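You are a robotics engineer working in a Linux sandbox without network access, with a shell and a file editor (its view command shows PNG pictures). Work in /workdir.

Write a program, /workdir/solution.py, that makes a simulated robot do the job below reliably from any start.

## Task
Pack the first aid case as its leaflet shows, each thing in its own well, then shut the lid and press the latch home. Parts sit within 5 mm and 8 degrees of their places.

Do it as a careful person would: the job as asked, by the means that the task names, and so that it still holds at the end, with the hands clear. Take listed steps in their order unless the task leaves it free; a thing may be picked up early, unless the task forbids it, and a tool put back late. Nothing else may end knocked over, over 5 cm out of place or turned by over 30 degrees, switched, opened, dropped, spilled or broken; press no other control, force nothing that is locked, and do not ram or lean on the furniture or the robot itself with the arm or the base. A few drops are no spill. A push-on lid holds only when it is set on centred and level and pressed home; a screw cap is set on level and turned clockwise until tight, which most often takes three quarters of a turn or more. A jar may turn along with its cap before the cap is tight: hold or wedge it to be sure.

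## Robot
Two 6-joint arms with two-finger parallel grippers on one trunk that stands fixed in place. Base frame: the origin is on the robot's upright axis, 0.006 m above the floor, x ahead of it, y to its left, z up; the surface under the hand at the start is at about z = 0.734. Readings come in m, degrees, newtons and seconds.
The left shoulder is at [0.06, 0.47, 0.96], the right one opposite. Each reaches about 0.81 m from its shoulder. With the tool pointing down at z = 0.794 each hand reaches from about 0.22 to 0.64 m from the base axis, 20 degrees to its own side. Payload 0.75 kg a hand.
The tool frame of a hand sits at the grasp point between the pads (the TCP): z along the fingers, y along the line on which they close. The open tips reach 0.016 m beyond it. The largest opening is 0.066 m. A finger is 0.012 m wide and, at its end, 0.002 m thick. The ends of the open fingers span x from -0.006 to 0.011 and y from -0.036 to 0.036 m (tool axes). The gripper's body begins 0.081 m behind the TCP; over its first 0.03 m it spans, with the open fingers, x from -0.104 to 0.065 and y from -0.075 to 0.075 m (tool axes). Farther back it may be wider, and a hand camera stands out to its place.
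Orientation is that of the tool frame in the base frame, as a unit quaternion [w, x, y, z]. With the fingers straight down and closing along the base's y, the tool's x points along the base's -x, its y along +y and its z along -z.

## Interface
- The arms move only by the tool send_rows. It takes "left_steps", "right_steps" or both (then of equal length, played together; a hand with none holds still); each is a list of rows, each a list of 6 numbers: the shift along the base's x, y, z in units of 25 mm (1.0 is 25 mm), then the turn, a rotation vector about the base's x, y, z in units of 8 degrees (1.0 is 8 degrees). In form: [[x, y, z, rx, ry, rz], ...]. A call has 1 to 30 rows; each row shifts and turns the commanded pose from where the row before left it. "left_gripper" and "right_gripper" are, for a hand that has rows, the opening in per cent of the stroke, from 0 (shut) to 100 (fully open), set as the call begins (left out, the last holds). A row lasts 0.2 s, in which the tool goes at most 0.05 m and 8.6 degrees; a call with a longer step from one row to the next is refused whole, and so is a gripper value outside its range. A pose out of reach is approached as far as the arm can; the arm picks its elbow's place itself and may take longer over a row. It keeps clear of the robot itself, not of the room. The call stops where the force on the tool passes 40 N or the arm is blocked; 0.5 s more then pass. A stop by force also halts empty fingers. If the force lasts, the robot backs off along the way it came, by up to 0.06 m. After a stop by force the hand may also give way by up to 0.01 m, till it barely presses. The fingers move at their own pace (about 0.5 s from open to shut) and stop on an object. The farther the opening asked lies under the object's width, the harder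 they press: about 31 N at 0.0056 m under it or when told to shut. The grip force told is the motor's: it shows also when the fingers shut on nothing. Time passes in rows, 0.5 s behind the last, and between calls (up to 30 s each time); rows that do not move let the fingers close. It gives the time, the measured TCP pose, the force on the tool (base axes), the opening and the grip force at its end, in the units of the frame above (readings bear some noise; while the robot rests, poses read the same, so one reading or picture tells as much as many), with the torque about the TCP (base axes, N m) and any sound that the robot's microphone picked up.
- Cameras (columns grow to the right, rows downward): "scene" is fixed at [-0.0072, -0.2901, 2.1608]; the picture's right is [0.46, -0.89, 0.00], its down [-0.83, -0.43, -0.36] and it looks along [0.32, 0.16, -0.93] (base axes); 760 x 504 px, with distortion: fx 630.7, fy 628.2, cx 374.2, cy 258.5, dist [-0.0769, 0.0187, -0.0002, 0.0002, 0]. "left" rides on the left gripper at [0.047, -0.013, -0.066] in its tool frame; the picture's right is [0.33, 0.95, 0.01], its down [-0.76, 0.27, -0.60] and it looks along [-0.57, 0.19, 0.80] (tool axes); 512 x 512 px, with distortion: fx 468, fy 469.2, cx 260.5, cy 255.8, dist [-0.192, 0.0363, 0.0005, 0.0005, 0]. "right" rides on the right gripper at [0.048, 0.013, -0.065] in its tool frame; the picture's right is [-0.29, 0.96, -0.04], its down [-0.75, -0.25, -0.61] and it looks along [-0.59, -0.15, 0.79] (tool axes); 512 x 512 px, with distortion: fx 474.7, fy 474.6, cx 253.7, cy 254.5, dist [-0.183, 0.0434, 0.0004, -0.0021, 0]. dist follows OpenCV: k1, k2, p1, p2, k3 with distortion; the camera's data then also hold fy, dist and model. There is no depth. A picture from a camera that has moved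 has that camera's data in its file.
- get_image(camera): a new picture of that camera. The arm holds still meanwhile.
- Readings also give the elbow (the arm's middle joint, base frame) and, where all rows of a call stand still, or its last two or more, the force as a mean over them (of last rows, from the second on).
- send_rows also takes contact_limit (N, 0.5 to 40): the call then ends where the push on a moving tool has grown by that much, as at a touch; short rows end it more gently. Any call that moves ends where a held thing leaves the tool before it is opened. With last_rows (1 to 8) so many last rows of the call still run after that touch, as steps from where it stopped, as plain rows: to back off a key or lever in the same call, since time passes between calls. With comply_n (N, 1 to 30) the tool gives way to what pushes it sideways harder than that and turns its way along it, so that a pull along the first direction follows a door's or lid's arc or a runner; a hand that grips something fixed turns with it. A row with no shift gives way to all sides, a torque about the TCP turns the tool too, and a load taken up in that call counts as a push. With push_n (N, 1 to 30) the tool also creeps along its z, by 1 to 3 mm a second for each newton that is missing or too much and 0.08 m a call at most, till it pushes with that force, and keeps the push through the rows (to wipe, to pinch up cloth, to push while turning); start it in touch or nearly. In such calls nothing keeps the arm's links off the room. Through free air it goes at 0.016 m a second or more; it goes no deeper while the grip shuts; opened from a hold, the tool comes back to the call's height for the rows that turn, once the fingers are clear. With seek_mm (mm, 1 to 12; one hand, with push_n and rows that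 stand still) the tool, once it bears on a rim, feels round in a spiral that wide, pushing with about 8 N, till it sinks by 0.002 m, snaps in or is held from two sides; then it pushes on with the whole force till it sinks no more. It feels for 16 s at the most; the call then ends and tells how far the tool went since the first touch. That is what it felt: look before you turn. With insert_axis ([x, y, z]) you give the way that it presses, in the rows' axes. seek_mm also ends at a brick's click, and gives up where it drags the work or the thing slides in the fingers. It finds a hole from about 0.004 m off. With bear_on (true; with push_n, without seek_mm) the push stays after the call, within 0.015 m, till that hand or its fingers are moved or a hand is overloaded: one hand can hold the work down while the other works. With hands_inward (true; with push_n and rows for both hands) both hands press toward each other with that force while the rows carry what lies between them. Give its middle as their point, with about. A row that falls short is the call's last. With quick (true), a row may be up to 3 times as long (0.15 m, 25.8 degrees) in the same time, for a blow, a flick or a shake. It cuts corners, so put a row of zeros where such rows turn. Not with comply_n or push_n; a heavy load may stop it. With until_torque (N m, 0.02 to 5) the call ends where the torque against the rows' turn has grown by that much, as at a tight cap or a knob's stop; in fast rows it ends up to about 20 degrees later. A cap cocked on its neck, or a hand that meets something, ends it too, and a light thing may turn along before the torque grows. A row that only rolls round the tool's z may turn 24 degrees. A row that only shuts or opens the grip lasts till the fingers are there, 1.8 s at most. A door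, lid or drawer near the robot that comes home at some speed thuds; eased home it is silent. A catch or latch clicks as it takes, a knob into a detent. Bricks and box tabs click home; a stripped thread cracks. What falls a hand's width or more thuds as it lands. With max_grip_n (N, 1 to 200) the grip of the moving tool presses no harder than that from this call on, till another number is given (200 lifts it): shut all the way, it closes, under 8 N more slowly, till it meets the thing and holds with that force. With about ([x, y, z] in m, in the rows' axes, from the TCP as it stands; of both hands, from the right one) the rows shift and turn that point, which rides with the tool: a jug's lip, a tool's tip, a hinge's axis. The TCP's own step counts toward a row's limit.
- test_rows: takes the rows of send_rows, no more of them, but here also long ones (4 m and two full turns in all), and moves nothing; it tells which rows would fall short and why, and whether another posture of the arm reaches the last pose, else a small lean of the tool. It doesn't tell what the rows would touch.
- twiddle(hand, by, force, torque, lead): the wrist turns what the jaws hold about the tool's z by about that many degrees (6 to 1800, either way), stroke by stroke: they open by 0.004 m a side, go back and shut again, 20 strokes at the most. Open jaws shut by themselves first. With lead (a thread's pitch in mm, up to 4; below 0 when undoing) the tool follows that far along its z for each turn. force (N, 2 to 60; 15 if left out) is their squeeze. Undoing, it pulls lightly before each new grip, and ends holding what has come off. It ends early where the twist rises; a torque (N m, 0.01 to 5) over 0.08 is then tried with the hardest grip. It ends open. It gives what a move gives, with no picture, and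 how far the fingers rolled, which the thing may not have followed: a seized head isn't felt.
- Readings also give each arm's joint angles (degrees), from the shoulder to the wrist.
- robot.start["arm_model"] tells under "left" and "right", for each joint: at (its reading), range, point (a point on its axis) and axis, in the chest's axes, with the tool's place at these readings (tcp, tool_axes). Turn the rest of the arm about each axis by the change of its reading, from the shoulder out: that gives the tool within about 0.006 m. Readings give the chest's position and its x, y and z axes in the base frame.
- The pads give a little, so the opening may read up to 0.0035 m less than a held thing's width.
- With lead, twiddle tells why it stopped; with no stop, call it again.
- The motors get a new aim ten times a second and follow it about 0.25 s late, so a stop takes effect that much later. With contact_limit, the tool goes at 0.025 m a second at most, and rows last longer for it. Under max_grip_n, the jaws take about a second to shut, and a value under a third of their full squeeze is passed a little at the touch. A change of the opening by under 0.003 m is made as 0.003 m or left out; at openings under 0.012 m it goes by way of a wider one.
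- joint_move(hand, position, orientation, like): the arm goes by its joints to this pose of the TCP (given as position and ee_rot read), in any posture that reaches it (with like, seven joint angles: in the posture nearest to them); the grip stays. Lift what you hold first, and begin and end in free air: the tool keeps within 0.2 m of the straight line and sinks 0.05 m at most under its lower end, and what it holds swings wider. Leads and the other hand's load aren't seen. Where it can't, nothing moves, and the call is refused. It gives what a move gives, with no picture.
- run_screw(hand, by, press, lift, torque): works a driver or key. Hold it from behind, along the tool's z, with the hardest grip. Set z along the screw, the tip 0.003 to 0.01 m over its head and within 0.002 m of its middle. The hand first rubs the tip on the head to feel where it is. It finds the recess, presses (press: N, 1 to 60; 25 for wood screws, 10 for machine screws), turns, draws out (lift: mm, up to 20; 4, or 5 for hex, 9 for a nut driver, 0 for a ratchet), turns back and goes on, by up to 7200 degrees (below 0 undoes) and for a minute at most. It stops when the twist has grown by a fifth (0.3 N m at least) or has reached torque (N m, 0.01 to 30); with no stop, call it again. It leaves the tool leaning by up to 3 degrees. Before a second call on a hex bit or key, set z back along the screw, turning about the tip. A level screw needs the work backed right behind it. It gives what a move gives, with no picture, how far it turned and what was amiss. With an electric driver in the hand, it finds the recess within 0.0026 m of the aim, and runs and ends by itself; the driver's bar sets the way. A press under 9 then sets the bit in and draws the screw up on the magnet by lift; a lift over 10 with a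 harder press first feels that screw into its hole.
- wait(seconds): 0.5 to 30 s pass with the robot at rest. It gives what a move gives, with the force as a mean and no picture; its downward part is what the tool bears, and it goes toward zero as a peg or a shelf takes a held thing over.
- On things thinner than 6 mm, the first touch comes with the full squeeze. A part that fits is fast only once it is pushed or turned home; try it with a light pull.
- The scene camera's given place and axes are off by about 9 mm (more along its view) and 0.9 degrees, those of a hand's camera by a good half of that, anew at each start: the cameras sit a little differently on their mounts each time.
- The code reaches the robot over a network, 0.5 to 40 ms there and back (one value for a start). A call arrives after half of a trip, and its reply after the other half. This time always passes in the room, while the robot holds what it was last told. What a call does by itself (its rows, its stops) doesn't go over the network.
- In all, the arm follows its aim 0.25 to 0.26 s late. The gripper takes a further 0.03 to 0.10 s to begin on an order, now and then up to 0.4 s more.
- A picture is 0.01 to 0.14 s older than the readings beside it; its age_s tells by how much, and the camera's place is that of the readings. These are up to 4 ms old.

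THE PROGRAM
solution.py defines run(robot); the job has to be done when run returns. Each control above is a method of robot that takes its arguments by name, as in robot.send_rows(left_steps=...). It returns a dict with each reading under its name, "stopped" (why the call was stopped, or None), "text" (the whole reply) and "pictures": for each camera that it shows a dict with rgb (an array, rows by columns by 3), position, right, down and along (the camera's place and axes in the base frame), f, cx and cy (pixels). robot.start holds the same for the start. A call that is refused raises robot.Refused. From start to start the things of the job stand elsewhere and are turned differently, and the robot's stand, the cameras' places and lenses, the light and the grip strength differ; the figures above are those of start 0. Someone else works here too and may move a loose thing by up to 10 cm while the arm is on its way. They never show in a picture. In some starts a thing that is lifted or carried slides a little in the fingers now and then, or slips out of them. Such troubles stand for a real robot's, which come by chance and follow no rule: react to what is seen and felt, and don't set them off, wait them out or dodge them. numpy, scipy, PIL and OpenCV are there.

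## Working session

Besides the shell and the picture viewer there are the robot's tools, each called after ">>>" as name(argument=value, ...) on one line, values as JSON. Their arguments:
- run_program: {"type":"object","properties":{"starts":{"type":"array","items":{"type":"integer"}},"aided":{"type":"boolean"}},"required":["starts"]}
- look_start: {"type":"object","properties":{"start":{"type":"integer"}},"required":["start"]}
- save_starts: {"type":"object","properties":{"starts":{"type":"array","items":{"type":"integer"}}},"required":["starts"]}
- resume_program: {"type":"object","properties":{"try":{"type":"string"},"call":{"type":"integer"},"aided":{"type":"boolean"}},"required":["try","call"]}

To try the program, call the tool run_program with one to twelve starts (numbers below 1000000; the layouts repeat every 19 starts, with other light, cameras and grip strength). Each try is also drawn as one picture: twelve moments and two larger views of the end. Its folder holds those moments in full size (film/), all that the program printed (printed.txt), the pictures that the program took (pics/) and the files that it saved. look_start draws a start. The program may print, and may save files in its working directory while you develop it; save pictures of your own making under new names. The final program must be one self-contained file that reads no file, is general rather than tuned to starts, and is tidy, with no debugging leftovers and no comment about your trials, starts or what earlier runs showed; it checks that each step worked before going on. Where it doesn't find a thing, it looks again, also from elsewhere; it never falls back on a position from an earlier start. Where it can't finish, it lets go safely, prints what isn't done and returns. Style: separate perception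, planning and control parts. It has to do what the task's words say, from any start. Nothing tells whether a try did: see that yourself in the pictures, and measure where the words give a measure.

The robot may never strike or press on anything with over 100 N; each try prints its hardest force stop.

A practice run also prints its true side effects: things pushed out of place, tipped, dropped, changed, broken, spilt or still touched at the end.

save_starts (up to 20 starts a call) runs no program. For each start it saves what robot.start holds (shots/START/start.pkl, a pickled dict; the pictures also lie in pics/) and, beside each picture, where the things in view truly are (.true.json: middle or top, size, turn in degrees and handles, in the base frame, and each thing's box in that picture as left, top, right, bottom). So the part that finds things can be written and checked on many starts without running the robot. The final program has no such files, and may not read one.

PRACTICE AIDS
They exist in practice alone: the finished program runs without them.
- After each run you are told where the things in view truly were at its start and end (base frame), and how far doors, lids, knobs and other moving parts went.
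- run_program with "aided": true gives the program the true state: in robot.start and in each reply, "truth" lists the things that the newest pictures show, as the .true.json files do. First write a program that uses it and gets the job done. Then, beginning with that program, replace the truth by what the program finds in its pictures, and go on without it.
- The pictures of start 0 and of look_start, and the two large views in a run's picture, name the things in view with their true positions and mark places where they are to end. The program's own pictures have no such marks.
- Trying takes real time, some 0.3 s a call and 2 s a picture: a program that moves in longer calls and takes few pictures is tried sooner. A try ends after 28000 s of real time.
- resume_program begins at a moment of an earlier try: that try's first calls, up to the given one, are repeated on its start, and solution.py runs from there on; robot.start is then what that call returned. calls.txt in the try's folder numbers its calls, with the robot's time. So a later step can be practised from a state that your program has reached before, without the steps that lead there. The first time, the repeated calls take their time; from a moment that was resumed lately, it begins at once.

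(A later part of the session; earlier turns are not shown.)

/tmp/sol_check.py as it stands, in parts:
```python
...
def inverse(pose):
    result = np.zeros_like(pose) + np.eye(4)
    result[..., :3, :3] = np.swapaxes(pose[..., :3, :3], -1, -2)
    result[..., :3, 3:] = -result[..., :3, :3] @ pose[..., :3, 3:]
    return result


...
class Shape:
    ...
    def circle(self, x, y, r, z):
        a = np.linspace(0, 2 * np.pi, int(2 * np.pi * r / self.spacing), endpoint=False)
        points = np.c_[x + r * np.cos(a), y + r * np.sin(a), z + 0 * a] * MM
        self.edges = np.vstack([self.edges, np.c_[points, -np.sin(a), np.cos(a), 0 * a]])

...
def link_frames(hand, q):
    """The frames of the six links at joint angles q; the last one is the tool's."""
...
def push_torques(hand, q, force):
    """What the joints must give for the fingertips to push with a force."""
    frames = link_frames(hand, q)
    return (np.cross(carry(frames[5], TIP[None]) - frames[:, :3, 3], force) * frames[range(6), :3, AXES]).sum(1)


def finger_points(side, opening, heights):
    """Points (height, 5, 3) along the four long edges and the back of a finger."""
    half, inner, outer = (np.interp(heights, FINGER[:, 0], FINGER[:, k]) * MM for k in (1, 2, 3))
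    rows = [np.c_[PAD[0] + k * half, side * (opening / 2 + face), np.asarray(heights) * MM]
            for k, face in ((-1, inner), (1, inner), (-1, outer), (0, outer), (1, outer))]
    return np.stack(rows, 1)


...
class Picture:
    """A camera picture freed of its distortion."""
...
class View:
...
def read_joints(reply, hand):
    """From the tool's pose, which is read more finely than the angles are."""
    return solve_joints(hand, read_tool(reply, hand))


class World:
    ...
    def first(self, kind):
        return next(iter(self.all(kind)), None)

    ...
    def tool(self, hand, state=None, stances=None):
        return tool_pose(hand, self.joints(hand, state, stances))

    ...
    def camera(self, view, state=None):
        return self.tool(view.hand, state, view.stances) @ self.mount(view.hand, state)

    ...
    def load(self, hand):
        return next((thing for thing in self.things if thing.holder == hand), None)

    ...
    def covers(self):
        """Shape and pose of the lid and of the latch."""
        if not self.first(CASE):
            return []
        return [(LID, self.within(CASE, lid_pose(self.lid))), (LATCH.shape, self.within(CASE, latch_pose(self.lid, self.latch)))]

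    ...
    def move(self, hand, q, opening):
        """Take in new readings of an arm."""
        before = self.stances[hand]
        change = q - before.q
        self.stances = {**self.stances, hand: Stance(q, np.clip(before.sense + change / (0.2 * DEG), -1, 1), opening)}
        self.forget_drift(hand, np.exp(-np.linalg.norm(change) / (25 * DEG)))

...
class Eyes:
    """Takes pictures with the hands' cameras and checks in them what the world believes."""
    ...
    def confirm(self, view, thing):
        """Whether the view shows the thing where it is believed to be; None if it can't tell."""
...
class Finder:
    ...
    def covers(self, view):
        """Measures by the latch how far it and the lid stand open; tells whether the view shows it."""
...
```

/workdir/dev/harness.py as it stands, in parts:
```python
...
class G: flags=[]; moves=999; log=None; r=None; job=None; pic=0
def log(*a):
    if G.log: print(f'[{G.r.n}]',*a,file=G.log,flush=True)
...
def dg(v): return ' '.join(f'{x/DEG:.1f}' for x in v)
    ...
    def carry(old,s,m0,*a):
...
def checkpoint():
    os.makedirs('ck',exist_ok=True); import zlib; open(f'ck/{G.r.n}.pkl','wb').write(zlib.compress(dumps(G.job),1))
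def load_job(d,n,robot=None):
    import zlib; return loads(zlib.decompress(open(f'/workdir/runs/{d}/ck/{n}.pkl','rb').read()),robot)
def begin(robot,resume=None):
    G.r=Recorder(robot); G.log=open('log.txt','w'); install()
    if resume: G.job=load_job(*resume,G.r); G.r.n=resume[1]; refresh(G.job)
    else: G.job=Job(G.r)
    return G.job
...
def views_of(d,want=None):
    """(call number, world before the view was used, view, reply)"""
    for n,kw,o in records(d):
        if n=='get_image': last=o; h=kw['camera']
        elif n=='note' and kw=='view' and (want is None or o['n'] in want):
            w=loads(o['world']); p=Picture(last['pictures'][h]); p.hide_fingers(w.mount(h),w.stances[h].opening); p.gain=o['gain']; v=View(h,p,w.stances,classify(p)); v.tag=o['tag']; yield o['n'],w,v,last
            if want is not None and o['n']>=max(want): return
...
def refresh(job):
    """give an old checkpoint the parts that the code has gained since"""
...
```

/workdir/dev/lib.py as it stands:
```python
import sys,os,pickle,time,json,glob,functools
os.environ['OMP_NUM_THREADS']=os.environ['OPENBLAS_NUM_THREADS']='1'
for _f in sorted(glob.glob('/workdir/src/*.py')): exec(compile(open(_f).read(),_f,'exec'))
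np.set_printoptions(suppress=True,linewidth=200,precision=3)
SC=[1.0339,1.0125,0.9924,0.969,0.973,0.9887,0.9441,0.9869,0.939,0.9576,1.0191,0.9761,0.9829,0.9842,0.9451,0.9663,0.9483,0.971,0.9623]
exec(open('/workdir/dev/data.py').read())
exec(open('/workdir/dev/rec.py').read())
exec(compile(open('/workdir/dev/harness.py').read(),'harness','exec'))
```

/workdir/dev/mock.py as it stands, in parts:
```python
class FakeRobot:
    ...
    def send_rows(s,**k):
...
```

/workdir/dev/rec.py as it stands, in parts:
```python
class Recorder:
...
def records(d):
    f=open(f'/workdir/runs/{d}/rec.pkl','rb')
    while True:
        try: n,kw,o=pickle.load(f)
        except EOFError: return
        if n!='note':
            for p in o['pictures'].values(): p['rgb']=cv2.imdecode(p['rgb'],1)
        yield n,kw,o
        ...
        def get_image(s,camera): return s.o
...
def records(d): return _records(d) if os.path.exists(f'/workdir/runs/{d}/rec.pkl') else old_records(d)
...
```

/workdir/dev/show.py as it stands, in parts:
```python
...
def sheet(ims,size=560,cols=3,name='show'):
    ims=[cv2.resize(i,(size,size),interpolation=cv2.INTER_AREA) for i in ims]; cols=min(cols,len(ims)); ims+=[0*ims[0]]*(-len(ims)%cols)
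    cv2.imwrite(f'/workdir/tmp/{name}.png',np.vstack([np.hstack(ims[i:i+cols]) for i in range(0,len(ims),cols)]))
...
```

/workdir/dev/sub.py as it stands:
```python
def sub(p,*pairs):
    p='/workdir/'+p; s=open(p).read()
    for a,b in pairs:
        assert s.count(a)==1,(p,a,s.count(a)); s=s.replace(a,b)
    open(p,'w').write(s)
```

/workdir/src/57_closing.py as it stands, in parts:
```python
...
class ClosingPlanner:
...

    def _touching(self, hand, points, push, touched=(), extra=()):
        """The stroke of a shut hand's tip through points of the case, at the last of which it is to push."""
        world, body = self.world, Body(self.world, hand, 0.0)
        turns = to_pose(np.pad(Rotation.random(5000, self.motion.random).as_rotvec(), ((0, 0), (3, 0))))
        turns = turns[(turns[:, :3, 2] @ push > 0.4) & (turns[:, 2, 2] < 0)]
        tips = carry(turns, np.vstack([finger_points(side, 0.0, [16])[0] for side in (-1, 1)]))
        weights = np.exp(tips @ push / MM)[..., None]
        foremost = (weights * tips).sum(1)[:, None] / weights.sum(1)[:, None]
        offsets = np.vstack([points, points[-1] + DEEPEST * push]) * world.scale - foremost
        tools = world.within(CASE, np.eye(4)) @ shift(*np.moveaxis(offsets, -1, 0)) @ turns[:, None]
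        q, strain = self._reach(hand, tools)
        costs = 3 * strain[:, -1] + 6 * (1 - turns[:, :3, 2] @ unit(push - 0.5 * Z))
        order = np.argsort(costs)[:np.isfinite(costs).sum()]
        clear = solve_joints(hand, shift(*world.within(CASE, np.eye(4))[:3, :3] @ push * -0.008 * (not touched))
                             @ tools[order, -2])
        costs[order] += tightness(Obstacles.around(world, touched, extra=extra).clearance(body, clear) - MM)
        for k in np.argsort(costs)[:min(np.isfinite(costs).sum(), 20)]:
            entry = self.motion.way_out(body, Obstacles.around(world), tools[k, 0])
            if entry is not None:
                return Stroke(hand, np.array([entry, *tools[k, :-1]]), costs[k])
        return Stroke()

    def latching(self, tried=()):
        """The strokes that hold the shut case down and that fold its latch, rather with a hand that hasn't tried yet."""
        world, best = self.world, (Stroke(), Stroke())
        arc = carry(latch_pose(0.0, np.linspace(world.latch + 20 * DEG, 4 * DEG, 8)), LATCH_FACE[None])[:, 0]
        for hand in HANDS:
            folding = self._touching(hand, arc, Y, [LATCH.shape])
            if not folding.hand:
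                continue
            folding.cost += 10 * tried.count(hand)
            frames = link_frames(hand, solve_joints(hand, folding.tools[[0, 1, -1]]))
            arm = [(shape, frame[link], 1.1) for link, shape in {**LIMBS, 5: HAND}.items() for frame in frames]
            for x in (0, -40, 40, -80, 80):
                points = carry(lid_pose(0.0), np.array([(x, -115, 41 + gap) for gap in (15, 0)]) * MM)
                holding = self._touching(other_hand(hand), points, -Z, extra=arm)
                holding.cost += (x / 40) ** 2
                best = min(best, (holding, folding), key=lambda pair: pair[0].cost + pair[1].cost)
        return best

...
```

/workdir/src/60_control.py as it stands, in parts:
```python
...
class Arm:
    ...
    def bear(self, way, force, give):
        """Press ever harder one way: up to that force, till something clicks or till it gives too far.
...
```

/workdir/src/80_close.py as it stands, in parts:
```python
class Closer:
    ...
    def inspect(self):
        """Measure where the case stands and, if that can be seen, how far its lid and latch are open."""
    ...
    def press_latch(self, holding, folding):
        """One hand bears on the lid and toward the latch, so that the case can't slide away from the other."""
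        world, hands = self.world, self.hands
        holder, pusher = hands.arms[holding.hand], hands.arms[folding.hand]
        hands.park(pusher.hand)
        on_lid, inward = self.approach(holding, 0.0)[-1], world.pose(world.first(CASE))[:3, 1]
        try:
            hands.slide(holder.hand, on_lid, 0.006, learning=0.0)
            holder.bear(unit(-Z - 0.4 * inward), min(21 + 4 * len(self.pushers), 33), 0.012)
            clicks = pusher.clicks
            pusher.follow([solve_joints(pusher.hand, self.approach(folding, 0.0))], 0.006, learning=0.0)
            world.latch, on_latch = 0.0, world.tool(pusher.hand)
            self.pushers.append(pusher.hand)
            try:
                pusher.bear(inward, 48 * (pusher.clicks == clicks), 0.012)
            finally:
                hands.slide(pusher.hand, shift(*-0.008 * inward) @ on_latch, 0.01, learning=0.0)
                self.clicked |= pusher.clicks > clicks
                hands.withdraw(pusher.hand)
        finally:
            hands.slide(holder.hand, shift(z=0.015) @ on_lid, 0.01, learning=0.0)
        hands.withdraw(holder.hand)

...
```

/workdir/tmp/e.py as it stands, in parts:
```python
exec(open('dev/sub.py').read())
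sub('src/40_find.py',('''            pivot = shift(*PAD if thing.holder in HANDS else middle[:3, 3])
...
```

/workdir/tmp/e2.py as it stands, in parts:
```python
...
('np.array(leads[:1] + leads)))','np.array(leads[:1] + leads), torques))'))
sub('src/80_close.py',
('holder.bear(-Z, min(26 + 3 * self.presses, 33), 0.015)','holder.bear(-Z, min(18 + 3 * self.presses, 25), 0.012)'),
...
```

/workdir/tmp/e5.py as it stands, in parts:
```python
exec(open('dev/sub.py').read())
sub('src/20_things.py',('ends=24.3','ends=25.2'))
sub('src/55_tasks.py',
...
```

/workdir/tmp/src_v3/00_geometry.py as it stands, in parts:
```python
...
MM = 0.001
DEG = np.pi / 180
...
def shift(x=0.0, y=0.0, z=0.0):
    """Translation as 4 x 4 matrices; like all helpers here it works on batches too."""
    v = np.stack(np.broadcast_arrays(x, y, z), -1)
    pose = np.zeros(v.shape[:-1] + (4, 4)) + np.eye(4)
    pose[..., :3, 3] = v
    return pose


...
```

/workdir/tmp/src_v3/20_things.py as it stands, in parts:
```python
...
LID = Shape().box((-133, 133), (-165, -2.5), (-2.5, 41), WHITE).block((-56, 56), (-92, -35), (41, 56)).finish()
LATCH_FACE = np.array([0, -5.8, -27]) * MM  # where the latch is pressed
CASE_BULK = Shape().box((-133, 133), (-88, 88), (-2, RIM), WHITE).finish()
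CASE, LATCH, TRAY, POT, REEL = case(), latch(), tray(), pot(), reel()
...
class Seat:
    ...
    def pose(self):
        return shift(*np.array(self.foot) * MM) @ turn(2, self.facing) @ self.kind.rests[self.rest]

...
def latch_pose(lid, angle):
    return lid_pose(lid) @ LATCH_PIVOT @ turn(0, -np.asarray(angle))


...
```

View /workdir/tmp/show.png

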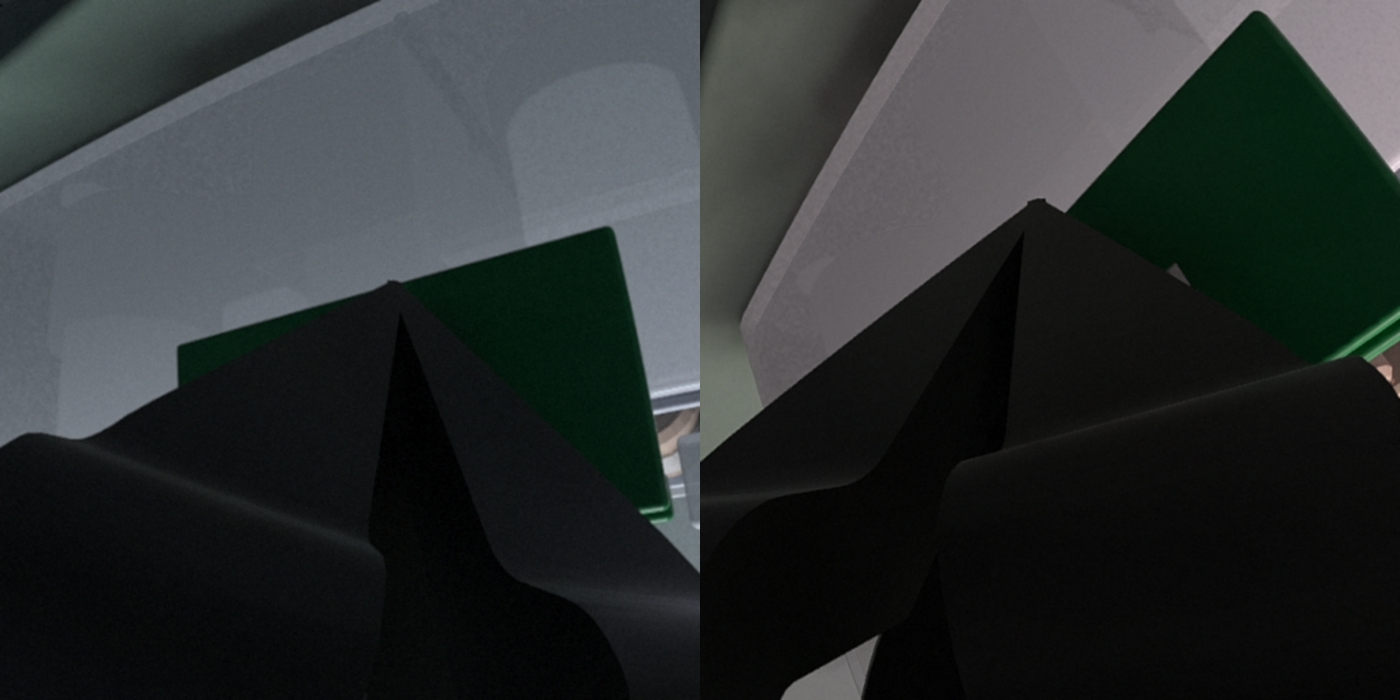

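```bash
cd /workdir && cat dev/rec.py | head -40; cat > tmp/t1.py <<'E'
exec(open('/workdir/dev/lib.py').read())
k=607; out={}
for n,kw,o in records('081_start7618'):
    if n in('note','start'): continue
    k+=1; out[k]=(n,kw)
    if k in(626,627,637,638): print(k,n,np.round(kw['left_steps'],3),o['left_force'])
pickle.dump(out,open('/workdir/tmp/rows081.pkl','wb'))
E
python3 tmp/t1.py
cat > solution.py <<'E'
import pickle,numpy as np
def run(robot):
    R=pickle.load(open('/workdir/tmp/rows081.pkl','rb'))
    def show(k,r):
        t=robot.get_image(camera='left')['truth']; l=[x for x in t if 'latch' in x['name']][0]
        print(k,r['left_force'],r['left_position'],{a:l[a] for a in l if a in('angle','turned_to','position','state','open','joint')} or l,'CLICK'*('click' in r['text']),r['stopped'] or '')
    for k in range(627,638):
        r=robot.send_rows(**R[k][1])
        if k%2: show(k,r)
E
```

```text
class Recorder:
    """wraps the robot and logs every call (pictures as png bytes)"""
    def __init__(s,r):
        s.r=r; s.start=r.start; s.Refused=r.Refused; s.f=open('rec.pkl','wb'); s.n=0; s.truth=None; pickle.dump(('start',{},s.pack(r.start)),s.f)
    def pack(s,o):
        o=dict(o); o['pictures']={c:{**p,'rgb':cv2.imencode('.png',p['rgb'],[cv2.IMWRITE_PNG_COMPRESSION,1])[1]} for c,p in (o.get('pictures') or {}).items()}; return o
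    def note(s,name,data): pickle.dump(('note',name,data),s.f); s.f.flush()
    def __getattr__(s,name):
        def call(**kw):
            o=getattr(s.r,name)(**kw); s.n+=1; s.truth=o.get('truth') if name=='get_image' else s.truth; pickle.dump((name,kw,s.pack(o)),s.f); s.f.flush(); return o
        return call
def records(d):
    f=open(f'/workdir/runs/{d}/rec.pkl','rb')
    while True:
        try: n,kw,o=pickle.load(f)
        except EOFError: return
        if n!='note':
            for p in o['pictures'].values(): p['rgb']=cv2.imdecode(p['rgb'],1)
        yield n,kw,o
def replay(d):
    """yields (world, view, note) with things started from the truth"""
    lay=int(d.split('start')[1])%19
    class R:
        def get_image(s,camera): return s.o
    r=R()
    for n,kw,o in records(d):
        if n=='start':
            w=World(o); E=Eyes(r,w); T=truths(lay); w.state[SCALE]=SC[lay]; w.covariance[SCALE,SCALE]=1e-8; w.state[HEIGHT]=np.median([t['foot_top_z'][0] for t in T if 'foot_top_z' in t])
            for t in T:
                if t['name'] in KINDS: w.add(KINDS[t['name']],item_pose(t,lay),doubt(.5,.5,3 if t['name']==CASE.name else .3,.1,.1,1))
        elif n=='get_image': r.o=o; v=E.take(kw['camera'])
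        elif n=='note': yield w,v,o
        elif 'left_position' in o:
            for h in HANDS: w.move(h,read_joints(o,h),o[h+'_width'])
def old_records(d):
    st,log=pickle.load(open(f'/workdir/runs/{d}/log.pkl','rb')); yield 'start',{},st
    for l in log:
        if l['kind']!='pic':
            if 'o' in l: yield 'send_rows',{},l['o']
        elif l['h']!='scene': yield 'get_image',dict(camera=l['h']),dict(pictures={l['h']:l['pic']}); yield 'note','view',dict(tag=l.get('tag'))
626 send_rows [[-0.112 -0.171  0.145 -0.104  0.008 -0.021]
 [-0.022 -0.015 -0.079  0.009  0.014 -0.003]
 [-0.042 -0.028 -0.16   0.017  0.028 -0.005]
 [ 0.045  0.157 -0.337  0.097 -0.014 -0.006]
 [ 0.088  0.023 -0.178  0.001  0.004  0.017]
 [ 0.047 -0.001 -0.166  0.001  0.004 -0.004]
 [ 0.098 -0.152  0.017 -0.089 -0.013 -0.003]
 [ 0.095 -0.001 -0.127  0.002  0.002 -0.003]
 [ 0.106 -0.    -0.114  0.004  0.001 -0.005]
 [ 0.123 -0.    -0.09   0.027 -0.008 -0.033]
 [ 0.133  0.001 -0.07   0.002  0.    -0.001]
 [ 0.093  0.001 -0.039  0.002 -0.    -0.   ]
 [ 0.047  0.001 -0.019  0.001 -0.    -0.   ]] [-3.3, 12.3, 4.0]
627 send_rows [[ 0.395  0.161  0.653 -0.143 -0.054  0.122]
 [ 0.011  0.002 -0.002 -0.006 -0.001 -0.006]
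 [ 0.022 -0.034  0.204 -0.073 -0.015 -0.006]
 [ 0.007  0.001 -0.001 -0.004 -0.001 -0.004]] [-2.0, -16.6, -6.0]
637 send_rows [[ 0.134  0.146  0.022  0.058  0.029  0.126]
 [ 0.031 -0.01  -0.001 -0.02  -0.018 -0.024]
 [ 0.04  -0.014 -0.001 -0.026 -0.024 -0.033]
 [ 0.02  -0.007 -0.001 -0.013 -0.012 -0.016]] [-28.0, -15.6, -2.1]
638 send_rows [[ 0.117  0.145  0.027  0.074  0.028  0.119]
 [ 0.036 -0.009 -0.002 -0.025 -0.018 -0.022]
 [ 0.047 -0.012 -0.003 -0.033 -0.023 -0.029]
 [ 0.023 -0.006 -0.002 -0.016 -0.011 -0.015]] [-0.2, -6.4, 0.3]
```

>>> resume_program(try="081_start7618", call=626, aided=true)

```text
start 7618: the program ran to its end; ended at 1720 s after 17 calls; force stops 0; side effects: fa lid is still touched; fa latch is still touched; picture: runs/084_start7618/film.png
truly, at the start (base frame, m): first aid case middle [0.466, -0.052, 0.778], turned -89.0 degrees; white dressing carton middle [0.613, -0.419, 0.749], turned -4.0 degrees; purple lozenge carton middle [0.555, 0.37, 0.756], turned 92.0 degrees; yellow plaster carton middle [0.571, 0.299, 0.769], turned -42.0 degrees; small saline bottle middle [0.603, 0.1, 0.789], turned 48.0 degrees; small antiseptic bottle middle [0.606, 0.171, 0.789], turned 26.0 degrees; red balm pot middle [0.395, -0.308, 0.754], turned -22.0 degrees; long crepe bandage middle [0.479, 0.178, 0.746]; long crepe bandage middle [0.294, 0.239, 0.746]; long crepe bandage middle [0.353, 0.167, 0.746]; lift out tray middle [0.474, -0.49, 0.745], turned 120.0 degrees; short crepe bandage middle [0.601, -0.231, 0.744]; plaster tape reel middle [0.28, 0.311, 0.745], turned 113.0 degrees; plaster tape reel middle [0.605, -0.167, 0.745], turned 110.0 degrees; green latch middle [0.616, -0.048, 0.99], turned to 70.0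 degrees (shut 0.0, open 80.0); case lid middle [0.602, -0.049, 0.895], turned to 110.0 degrees (shut 0.0, open 110.0)
truly, at the end (base frame, m): first aid case middle [0.392, -0.054, 0.778], turned -88.0 degrees; yellow plaster carton middle [0.39, -0.109, 0.774], turned -88.0 degrees; small antiseptic bottle middle [0.356, -0.155, 0.794], turned 51.0 degrees; red balm pot middle [0.355, -0.021, 0.759], turned -136.0 degrees; long crepe bandage middle [0.34, -0.071, 0.784]; long crepe bandage middle [0.391, -0.07, 0.784]; lift out tray middle [0.388, 0.014, 0.808], turned -88.0 degrees; short crepe bandage middle [0.388, -0.024, 0.809]; plaster tape reel middle [0.424, 0.033, 0.811], turned -29.0 degrees; plaster tape reel middle [0.352, 0.031, 0.811], turned 26.0 degrees; green latch middle [0.304, -0.057, 0.823], turned to 4.6 degrees (shut 0.0, open 80.0); case lid middle [0.389, -0.054, 0.855], turned to -0.0 degrees (shut 0.0, open 110.0); green case handle middle [0.413, -0.054, 0.87], turned to -0.0 degrees (shut 0.0, open 90.0)
truly, parts that move: green latch turns from 0 (shut) to 80 (open) degrees: 70 at the start, 4.6 to 78.3 on the way, 4.6 at the end; case lid turns from 0 (shut) to 110 (open) degrees: 110 at the start, -0 to 110 on the way, -0 at the end; green case handle turns from 0 (shut) to 90 (open) degrees: -0 at the start, -0 to -0 on the way, -0 at the end
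627 [-3.3, -16.8, -5.2] [0.2816, -0.0651, 0.8291] {'name': 'green latch', 'centre': [0.304, -0.057, 0.824], 'handles': [[0.3, -0.057, 0.806]], 'moves': 'turns', 'axis': [-0.03, 1.0, 0.0], 'pivot': [0.309, -0.057, 0.837], 'now': 6.5, 'shut_open': [0.0, 80.0]}  
629 [-9.2, -13.5, -2.7] [0.2821, -0.0648, 0.829] {'name': 'green latch', 'centre': [0.304, -0.057, 0.823], 'handles': [[0.3, -0.057, 0.805]], 'moves': 'turns', 'axis': [-0.03, 1.0, 0.0], 'pivot': [0.309, -0.057, 0.837], 'now': 5.8, 'shut_open': [0.0, 80.0]}  
631 [-14.1, -10.0, -3.7] [0.2823, -0.0648, 0.8292] {'name': 'green latch', 'centre': [0.304, -0.057, 0.823], 'handles': [[0.3, -0.057, 0.805]], 'moves': 'turns', 'axis': [-0.03, 1.0, 0.0], 'pivot': [0.309, -0.057, 0.837], 'now': 5.7, 'shut_open': [0.0, 80.0]}  
633 [-20.7, -1.3, 2.0] [0.2826, -0.0647, 0.829] {'name': 'green latch', 'centre': [0.304, -0.057, 0.823], 'handles': [[0.301, -0.057, 0.805]], 'moves': 'turns', 'axis': [-0.03, 1.0, 0.0], 'pivot': [0.309, -0.056, 0.837], 'now': 4.9, 'shut_open': [0.0, 80.0]}  
635 [-24.8, -12.6, -0.9] [0.2826, -0.0645, 0.8289] {'name': 'green latch', 'centre': [0.304, -0.057, 0.823], 'handles': [[0.301, -0.057, 0.805]], 'moves': 'turns', 'axis': [-0.03, 1.0, 0.0], 'pivot': [0.309, -0.056, 0.837], 'now': 4.9, 'shut_open': [0.0, 80.0]}  
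637 [-29.4, -15.1, -1.0] [0.2828, -0.0645, 0.8289] {'name': 'green latch', 'centre': [0.304, -0.057, 0.823], 'handles': [[0.301, -0.057, 0.805]], 'moves': 'turns', 'axis': [-0.03, 1.0, 0.0], 'pivot': [0.309, -0.056, 0.837], 'now': 4.6, 'shut_open': [0.0, 80.0]}
```

```bash
cd /workdir && sed -n '/^def push_torques/,/^def /p;/^def jacobian/,/^def /p' src/15_robot.py; grep -n "^def " src/15_robot.py
```

```text
def push_torques(hand, q, force):
    """What the joints must give for the fingertips to push with a force."""
    frames = link_frames(hand, q)
    return (np.cross(carry(frames[5], TIP[None]) - frames[:, :3, 3], force) * frames[range(6), :3, AXES]).sum(1)


def finger_points(side, opening, heights):
23:def link_frames(hand, q):
32:def tool_pose(hand, q):
36:def solve_joints(hand, pose):
50:def shoulder_gap(q):
58:def weight_torques(hand, q):
68:def push_torques(hand, q, force):
74:def finger_points(side, opening, heights):
82:def hand_shape(opening, scale):
94:def spheres_in(shape, radius):
```

```bash
cd /workdir && cat > dev/t_force.py <<'E'
exec(open('/workdir/dev/lib.py').read())
def real(o,h):
    q=read_joints(o,h); fr=link_frames(h,q); ax=fr[range(6),:3,AXES]
    F=-np.array(o[h+'_force']); T=-np.array(o[h+'_ft_torque'])
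    tau=(np.cross(fr[5,:3,3]-fr[:,:3,3],F)*ax).sum(1)+ax@T
    J=np.stack([push_torques(h,q,e) for e in np.eye(3)],1); w=1/np.array([.5,7,5,.3,.6,.3])
    f=np.linalg.lstsq(J*w[:,None],tau*w,rcond=None)[0]
    return f,tau,tau-J@f
if __name__=='__main__':
  for a in sys.argv[1:]:
    d,k,h,k0,k1=a.split(':'); k=int(k); print(d)
    for n,kw,o in records(d):
        if n in('note','start'): continue
        k+=1
        if int(k0)<=k<=int(k1) and n=='send_rows': print(k,*[np.round(x,1) for x in real(o,h)],'CLICK'*('click' in o['text']))
E
python3 dev/t_force.py 081_start7618:607:left:626:638 080_start7618:568:right:626:635 081_start7618:607:right:614:622
```

```text
081_start7618
626 [  3.4 -13.1  -4. ] [-1.2  0.4 -2.9  0.5 -2.5  0.1] [-0.   0.1  0.2  0.  -0.   0.1] 
627 [ 2.6 13.4  5.6] [ 4.5 -1.6  2.7  0.4  2.9  0.1] [-0.  -0.2  0.4  0.  -0.   0. ] 
628 [6.8 8.4 0.9] [5.6 0.6 2.5 0.6 2.2 0.1] [-0.   0.1  0.6  0.  -0.   0.1] 
629 [ 8.6 12.8  4. ] [ 7.5 -0.6  2.9  0.9  3.2  0.1] [-0.   0.1  0.7  0.  -0.   0.1] 
630 [10.4 10.5  3.2] [ 8.  -2.3  1.2  1.1  2.8 -0.1] [ 0.  -1.6 -0.5 -0.  -0.  -0.1] 
631 [15.5  7.4  3.5] [10.  -2.8 -0.2  1.9  2.5 -0.1] [ 0.  -1.4 -0.4 -0.  -0.  -0.1] 
632 [16.3 12.7 -0.5] [11.7  1.4  3.7  1.4  3.7  0.1] [-0.  -0.2  0.5  0.  -0.   0.1] 
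633 [19.9  1.   0.4] [10.9  0.6 -0.5  2.4  1.6  0.2] [-0.   1.3  0.6  0.   0.   0.1] 
634 [22.2  7.1  0.8] [13.5  0.4  1.3  2.5  3.   0.2] [-0.   0.5  0.8  0.  -0.   0.1] 
635 [24.7 11.6 -0.3] [15.9  1.1  2.8  2.4  4.1  0.2] [-0.  -0.   0.7  0.  -0.   0.1] 
636 [26.5 12.6  1.5] [17.1  0.3  2.6  2.8  4.4  0.2] [-0.   0.1  0.9  0.  -0.   0.2] 
637 [28.6 11.5  1.8] [18.  -0.4  1.9  3.1  4.3  0.2] [-0.  -0.1  0.7  0.  -0.   0.1] 
638 [ 0.5  5.3 -1.2] [ 1.5  0.9  1.9 -0.3  1.1 -0. ] [ 0.  -0.5 -0.1 -0.  -0.  -0.1] 
080_start7618
626 [ 4.7 13.7 -4.2] [ 1.4 -0.1 -3.9 -1.  -2.9 -0.1] [ 0.   0.1  0.2 -0.  -0.  -0.1] 
627 [  4.3 -11.9   3. ] [-4.7 -1.2  2.7 -0.2  2.8  0.1] [-0.  -1.3 -0.3  0.  -0.   0.1] 
628 [  5.1 -11.3   4.2] [-4.9 -0.5  3.  -0.5  2.7 -0.1] [ 0.   0.   0.5 -0.  -0.  -0.1] 
629 [  8.9 -13.8   4.6] [-7.1 -0.5  3.6 -0.9  3.4 -0.1] [ 0.  -0.1  0.6 -0.  -0.  -0.1] 
630 [ 11.  -12.6   4.5] [-7.6 -0.8  2.9 -1.3  3.3 -0.1] [ 0.  -0.2  0.6 -0.  -0.  -0.1] 
631 [ 12.9 -13.1   3. ] [-8.6 -0.   3.4 -1.3  3.4 -0.1] [ 0.  -0.1  0.7 -0.  -0.  -0.1] 
632 [15.6 -7.   1.6] [-8.2 -0.4  1.2 -1.9  2.2 -0.1] [ 0.  -0.1  0.5 -0.  -0.  -0.1] 
633 [ 18.8 -12.4   3.3] [-10.9  -0.4   2.7  -2.2   3.5  -0.2] [ 0.   0.   0.8 -0.  -0.  -0.2] 
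634 [11.3 -1.4  2.1] [-5.  -0.4 -0.4 -1.7  0.9 -0.1] [ 0.   0.9  0.7 -0.   0.  -0.1] 
635 [ 1.3 11.2 -2.2] [ 2.1 -0.3 -3.9 -0.6 -2.3  0.1] [-0.   0.4 -0.4  0.   0.   0.1] CLICK
081_start7618
614 [ 6.   5.5 -3.8] [-0.9  0.8 -1.5  0.2 -1.7  0. ] [ 0.  -0.2  0.1 -0.  -0.  -0. ] 
615 [ 8.3  8.1 -4.4] [-1.1  1.3 -2.9  0.5 -2.4 -0. ] [-0.   0.4 -0.4 -0.   0.  -0. ] 
616 [-1.4  0.8 -8.8] [ 0.8  5.   2.6 -0.9 -0.2 -0. ] [-0.   0.7  0.   0.   0.  -0. ] 
617 [  6.1   9.5 -11.2] [ 0.2  4.7 -0.7 -0.1 -2.4 -0.1] [-0.   0.4 -0.4 -0.   0.  -0.1] 
618 [  2.2   8.1 -13.8] [ 1.4  6.   1.2 -0.5 -1.7 -0.1] [ 0.   0.  -0.4 -0.  -0.  -0.1] 
619 [ -3.6   4.3 -17.2] [ 2.7  7.9  4.6 -1.4 -0.4  0. ] [ 0.  -0.4 -0.  -0.  -0.   0. ] 
620 [  3.7   9.8 -16. ] [ 1.3  7.2  1.1 -0.6 -2.2 -0. ] [-0.   0.4 -0.3 -0.   0.  -0. ] 
621 [  4.1   9.1 -15.7] [ 0.9  7.5  1.3 -0.7 -2.2  0. ] [-0.   0.8 -0.1  0.   0.  -0. ] 
622 [  3.8   9.9 -16.7] [ 1.3  7.7  1.4 -0.7 -2.2 -0. ] [-0.   0.6 -0.1  0.   0.  -0. ] 
```

```bash
cd /workdir && cat dev/show.py | head -50; sed -n 1,22p src/15_robot.py
```

```text
# show.py dir n[:thing] ... -> tmp/show.png  (believed model in blue, fitted in green/red)
exec(open('/workdir/dev/lib.py').read())
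def overlay(w,v,names=None,z=2,crop=True):
    im=cv2.resize(np.clip(v.picture.raw*v.picture.gain,0,255).astype(np.uint8)[...,::-1],None,fx=z,fy=z,interpolation=cv2.INTER_CUBIC); P=[]
    E=Eyes(None,w)
    for t in w.things:
        if names and (short(t.kind) not in names or (t.holder is None and any(o.holder for o in w.all(t.kind)) and "all" not in names)): continue
        m=E.examine(v,t)
        if not m: continue
        P.append(m.pixels)
        for p,k in zip(m.pixels,m.weight): cv2.circle(im,tuple(int(x) for x in ((p+.5)*z-.5)*16),12,(0,int(255*min(1,k*2)),int(255*(1-min(1,k*2)))),-1,cv2.LINE_AA,4)
        cv2.putText(im,f'{m.score:.2f}/{m.colour:.2f}',tuple((m.pixels.min(0)*z).astype(int)),0,.45,(255,0,0))
    if names and P and crop:
        P=np.vstack(P)*z; c=(P.max(0)+P.min(0))/2; r=np.ptp(P,axis=0).max()/2+25*z
        im=cv2.getRectSubPix(im,(int(2*r),int(2*r)),tuple(c))
    return im
def sheet(ims,size=560,cols=3,name='show'):
    ims=[cv2.resize(i,(size,size),interpolation=cv2.INTER_AREA) for i in ims]; cols=min(cols,len(ims)); ims+=[0*ims[0]]*(-len(ims)%cols)
    cv2.imwrite(f'/workdir/tmp/{name}.png',np.vstack([np.hstack(ims[i:i+cols]) for i in range(0,len(ims),cols)]))
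if __name__=='__main__':
    ims=[]; size=480
    for a in sys.argv[1:]:
        if 'start' in a: d=a; continue
        if a.startswith('-s'): size=int(a[2:]); continue
        n,*names=a.split(':')
        for n,w,v,o in views_of(d,[int(n)]): im=cv2.resize(overlay(w,v,names,3),(size,size),interpolation=cv2.INTER_AREA); cv2.putText(im,f'{n} {v.hand}',(5,15),0,.5,(0,0,255)); ims.append(im)
    sheet(ims,size)
HANDS = ("left", "right")
SHOULDER = {"left": np.array([0.06, 0.47, 0.96]), "right": np.array([0.06, -0.47, 0.96])}
MIRROR = {"left": np.array([-1, 1, 1, -1, 1, -1]), "right": np.ones(6)}
ELBOW, FOREARM, WRIST = (0.05955, 0.0, 0.3), 0.3, 0.1998
LOWEST = np.array([-100, -70, 27, -160, 11, -171]) * DEG
HIGHEST = np.array([100, 69.3, 165, 160, 122, 171]) * DEG
AXES = (2, 1, 1, 2, 1, 2)
MASSES = ((1, 0.80, (0.012, 0, 0.207)), (2, 0.79, (0, 0, 0.106)), (3, 0.32, (0, 0, -0.049)),
          (4, 0.41, (0.01, 0, 0.047)), (5, 0.72, (-0.01, 0, -0.1)))  # link, kg, centre
STROKE = 0.066
PAD = np.array([2.5, 0, 6]) * MM  # the middle of the pads in the tool frame
TIP = np.array([2.5, 0, 16]) * MM  # between the fingertips
DOWN = np.diag([-1.0, 1, -1, 1])
# Cross-sections of a finger: tool z, half its width, its inner and outer face from the pad.
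FINGER = np.array([(-72, 20, 6, 28), (-52, 20, 6, 28), (-45, 29, 5, 28), (-35, 23, 4, 25),
                   (-20, 17, 3, 18), (0, 10, 1, 8), (16, 5, 0, 2)])
PALM = (Shape().block((-21, 21), (-75, 75), (-97, -72)).block((-31, 31), (-75, 75), (-104, -90))
        .block((-32, 32), (-36, 36), (-215, -97)).block((-106, -25), (-22, 22), (-135, -96))
        .block((25, 66), (-28, 28), (-115, -88)))
LIMBS = {1: Shape().block((-45, 100), (-60, 60), (0, 345)), 2: Shape().block((-42, 42), (-48, 48), (-40, 330))}
```

```bash
cd /workdir && cat > tmp/t2.py <<'E'
exec(open('/workdir/dev/show.py').read().split("if __name__")[0])
ims=[]
for d,k,h,kk,pic in (('081_start7618',607,'left',637,'082_start7618/pics/699_left'),('080_start7618',568,'right',633,'083_start7618/pics/696_right')):
    for n,w,v,o in views_of(d,[624]): pass
    E=Eyes(None,w); E.confirm(v,w.first(CASE))
    for n,kw,r in records(d):
        if n in('note','start'): continue
        k+=1
        if 624<k<=kk:
            for hh in HANDS: w.move(hh,read_joints(r,hh),r[hh+'_width'])
    w.latch=4.6*DEG; w.lid=0.
    L=w.covers()[1][1]; T=inverse(L)@w.tool(h)
    print(h,'tool z,x in latch',T[:3,2],T[:3,0]); print(np.round(carry(T,np.vstack([finger_points(s,0.,[16,8,0])[:,:2].reshape(-1,3) for s in (1,)]))/w.scale/MM,1).tolist())
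    P=dict(o['pictures'][h]); P['rgb']=cv2.imread(f'runs/{pic}.png')[...,::-1].copy(); p=Picture(P); vv=View(h,p,w.stances,None)
    C=inverse(w.camera(vv)); im=cv2.resize(np.clip(P['rgb'][...,::-1]*1.8,0,255).astype(np.uint8),None,fx=1.4,fy=1.4)
    def px(X): return cv2.projectPoints(X,np.zeros(3),np.zeros(3),np.array([[P['f'],0,P['cx']],[0,P['fy'],P['cy']],[0,0,1]]),np.array(P['dist']))[0][:,0]*1.4
    q=px(carry(C@L,np.array([(-38,-5.8,-34),(38,-5.8,-34),(38,-5.8,3),(-38,-5.8,3)])*MM*w.scale)); cv2.polylines(im,[q.astype(int)],True,(0,0,255))
    for s in(-1,1):
        for x in px(carry(C@w.tool(h),finger_points(s,0.,[16])[0])): cv2.circle(im,tuple(x.astype(int)),2,(0,255,255),-1)
    ims.append(im)
sheet(ims,640)
E
python3 tmp/t2.py
```

```text
left tool z,x in latch [ 0.189  0.63  -0.753] [-0.656 -0.49  -0.574]
[[0.2, -4.7, -26.6], [-6.7, -9.9, -32.6], [-0.1, -8.4, -18.6], [-10.4, -16.1, -27.6], [-0.3, -12.1, -10.6], [-14.1, -22.4, -22.7]]
right tool z,x in latch [ 0.114  0.659 -0.743] [-0.594 -0.554 -0.583]
[[3.4, -2.7, -29.4], [-2.8, -8.5, -35.5], [3.6, -6.5, -21.5], [-5.7, -15.2, -30.6], [3.8, -10.3, -13.5], [-8.6, -21.9, -25.7]]
```

View /workdir/tmp/show.png

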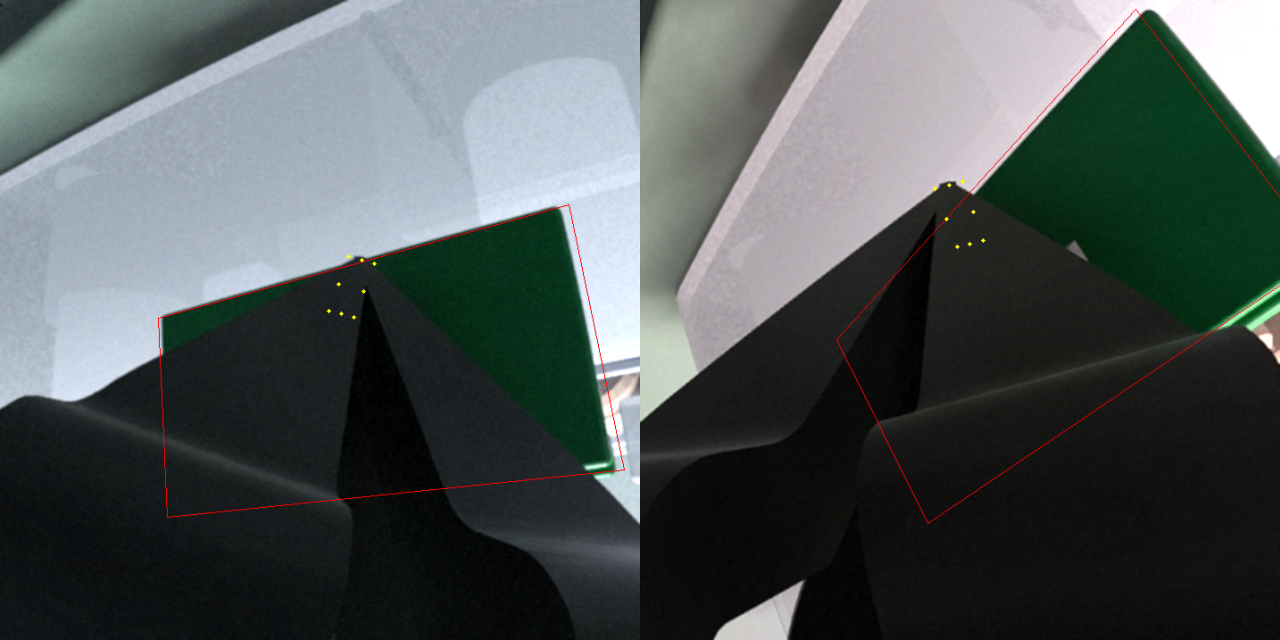

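```bash
cd /workdir && cat > tmp/e1.py <<'E'
exec(open('dev/sub.py').read())
sub('src/57_closing.py',
('''    def _touching(self, hand, points, push, touched=(), extra=()):
        """The stroke of a shut hand's tip through points of the case, at the last of which it is to push."""
''','''    def _touching(self, hand, points, push, slant, touched=(), extra=()):
        """The stroke of a shut hand's tip through points of the case, at the last of which it is to push.

        The fingers point downward, and within a range of degrees (`slant`) off the push.
        """
'''),
('''Rotation.random(5000, self.motion.random).as_rotvec(), ((0, 0), (3, 0))))
        turns = turns[(turns[:, :3, 2] @ push > 0.4) & (turns[:, 2, 2] < 0)]
''','''Rotation.random(25000, self.motion.random).as_rotvec(), ((0, 0), (3, 0))))
        off = np.arccos(turns[:, :3, 2] @ push) / DEG
        turns = turns[(slant[0] < off) & (off < slant[1]) & (turns[:, 2, 2] < -0.4)][:750]
'''),
('''        """The strokes that hold the shut case down and that fold its latch, rather with a hand that hasn't tried yet."""
''','''        """The strokes that hold the shut case down and that fold its latch, rather with a hand that hasn't tried yet.

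        The fingertips end just below the latch, so that the fingers' sides press on its edge, with the longest lever.
        """
'''),
('''        arc = carry(latch_pose(0.0, np.linspace(world.latch + 20 * DEG, 4 * DEG, 8)), LATCH_FACE[None])[:, 0]
''','''        angles = np.linspace(world.latch + 20 * DEG, 3 * DEG, 10)
        below = np.interp(angles, [3 * DEG, 25 * DEG], [3 * MM, -7 * MM])
        arc = carry(latch_pose(0.0, angles) @ shift(z=-below), LATCH_EDGE[None])[:, 0]
'''),
("self._touching(hand, arc, Y, [LATCH.shape])","self._touching(hand, arc, Y, (41, 54), [LATCH.shape])"),
("points, -Z, extra=arm)","points, -Z, (0, 60), extra=arm)"))
sub('src/20_things.py',
("LATCH_FACE = np.array([0, -5.8, -27]) * MM  # where the latch is pressed","LATCH_EDGE = np.array([0, -5.8, -34]) * MM  # where the latch is pressed"))
sub('src/80_close.py',("pusher.bear(inward, 48 * ","pusher.bear(inward, 36 * "))
E
python3 tmp/e1.py; grep -n "LATCH_FACE" src/*.py dev/*.py; sed -n '/^def shift/,/^def /p' src/00_geometry.py
cat > tmp/t1.py <<'E'
exec(open('/workdir/dev/lib.py').read())
for d in sorted(glob.glob('/workdir/runs/06[015]_*')):
    d=d.split('/')[-1]; n=max(int(os.path.basename(f)[:-4]) for f in glob.glob(f'/workdir/runs/{d}/ck/*.pkl'))
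    try: job=load_job(d,n); refresh(job)
    except Exception as e: print(d,e); continue
    w=job.world; w.lid=0.; w.latch=78*DEG; t=time.time(); s=job.closer.planner.latching(); s2=job.closer.planner.latching([s[1].hand])
    print(d,np.round(w.pose(w.first(CASE))[:2,3],2),[(x.hand,round(float(x.cost),1)) for x in (*s,*s2)],round(time.time()-t,1))
E
python3 tmp/t1.py
cat > solution.py <<'E'
exec(open('/workdir/dev/lib.py').read())
def run(robot):
    job=begin(robot,('080_start7618',607)); w=job.world
    job.closer.inspect(); log('covers',dg([w.lid,w.latch])); s=job.closer.planner.latching(['right']*3); log([(x.hand,x.cost) for x in s]); job.closer.press_latch(*s); job.closer.inspect(); log('covers',dg([w.lid,w.latch]),job.closer.clicked); checkpoint(); print(G.r.n)
E
```

```text
def shift(x=0.0, y=0.0, z=0.0):
    """Translation as 4 x 4 matrices; like all helpers here it works on batches too."""
    v = np.stack(np.broadcast_arrays(x, y, z), -1)
    pose = np.zeros(v.shape[:-1] + (4, 4)) + np.eye(4)
    pose[..., :3, 3] = v
    return pose


def turn(axis, angle):
060_start3811 [0.36 0.04] [('left', 2.3), ('right', 1.5), ('right', 6.9), ('left', 1.0)] 1.7
060_start3812 [ 0.35 -0.17] [(None, inf), (None, inf), (None, inf), (None, inf)] 0.2
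060_start3813 [ 0.42 -0.07] [('right', 1.1), ('left', 0.6), ('right', 1.1), ('left', 10.6)] 0.7
060_start3814 [ 0.4  -0.05] [('right', 1.3), ('left', 0.6), ('right', 1.2), ('left', 10.5)] 0.8
060_start3815 [ 0.38 -0.03] [('left', 2.9), ('right', 1.8), ('right', 3.0), ('left', 1.2)] 1.7
060_start3816 [0.4  0.01] [('left', 1.4), ('right', 0.6), ('left', 1.3), ('right', 10.5)] 0.7
060_start3818 [ 0.39 -0.05] [('right', 2.7), ('left', 1.5), ('left', 2.7), ('right', 1.6)] 1.7
061_start3804 [0.45 0.03] [('left', 1.5), ('right', 0.5), ('left', 1.5), ('right', 10.5)] 0.7
061_start3805 [ 0.45 -0.06] [('left', 2.2), ('right', 0.8), ('right', 1.2), ('left', 5.1)] 1.5
061_start3808 [ 0.44 -0.02] [('left', 1.8), ('right', 0.6), ('left', 1.8), ('right', 10.6)] 0.7
061_start3809 [ 0.4  -0.25] [('left', 7.6), ('right', 0.9), ('right', 1.0), ('left', 7.8)] 1.3
061_start3812 [ 0.37 -0.17] [(None, inf), (None, inf), (None, inf), (None, inf)] 0.2
061_start3815 [ 0.4  -0.05] [('right', 2.0), ('left', 0.8), ('left', 4.1), ('right', 0.8)] 1.5
061_start3816 [0.4  0.03] [('left', 1.3), ('right', 0.6), ('left', 1.4), ('right', 10.6)] 0.7
065_start5700 [0.43 0.06] [('right', 2.4), ('left', 0.5), ('right', 2.4), ('left', 10.6)] 0.6
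065_start5701 [ 0.4  -0.06] [('right', 1.6), ('left', 0.8), ('left', 4.3), ('right', 0.8)] 1.5
065_start5702 [ 0.37 -0.08] [('right', 2.6), ('left', 1.0), ('left', 3.7), ('right', 0.8)] 1.6
065_start5703 [ 0.38 -0.04] [('right', 1.1), ('left', 0.6), ('right', 1.1), ('left', 10.5)] 0.7
065_start5706 [ 0.39 -0.06] [('right', 1.6), ('left', 2.2), ('left', 4.3), ('right', 1.7)] 1.6
065_start5707 [ 0.38 -0.04] [('right', 1.2), ('left', 0.5), ('right', 1.1), ('left', 10.6)] 0.7
065_start5718 [ 0.43 -0.05] [('right', 1.7), ('left', 0.9), ('left', 2.3), ('right', 0.5)] 1.5
```

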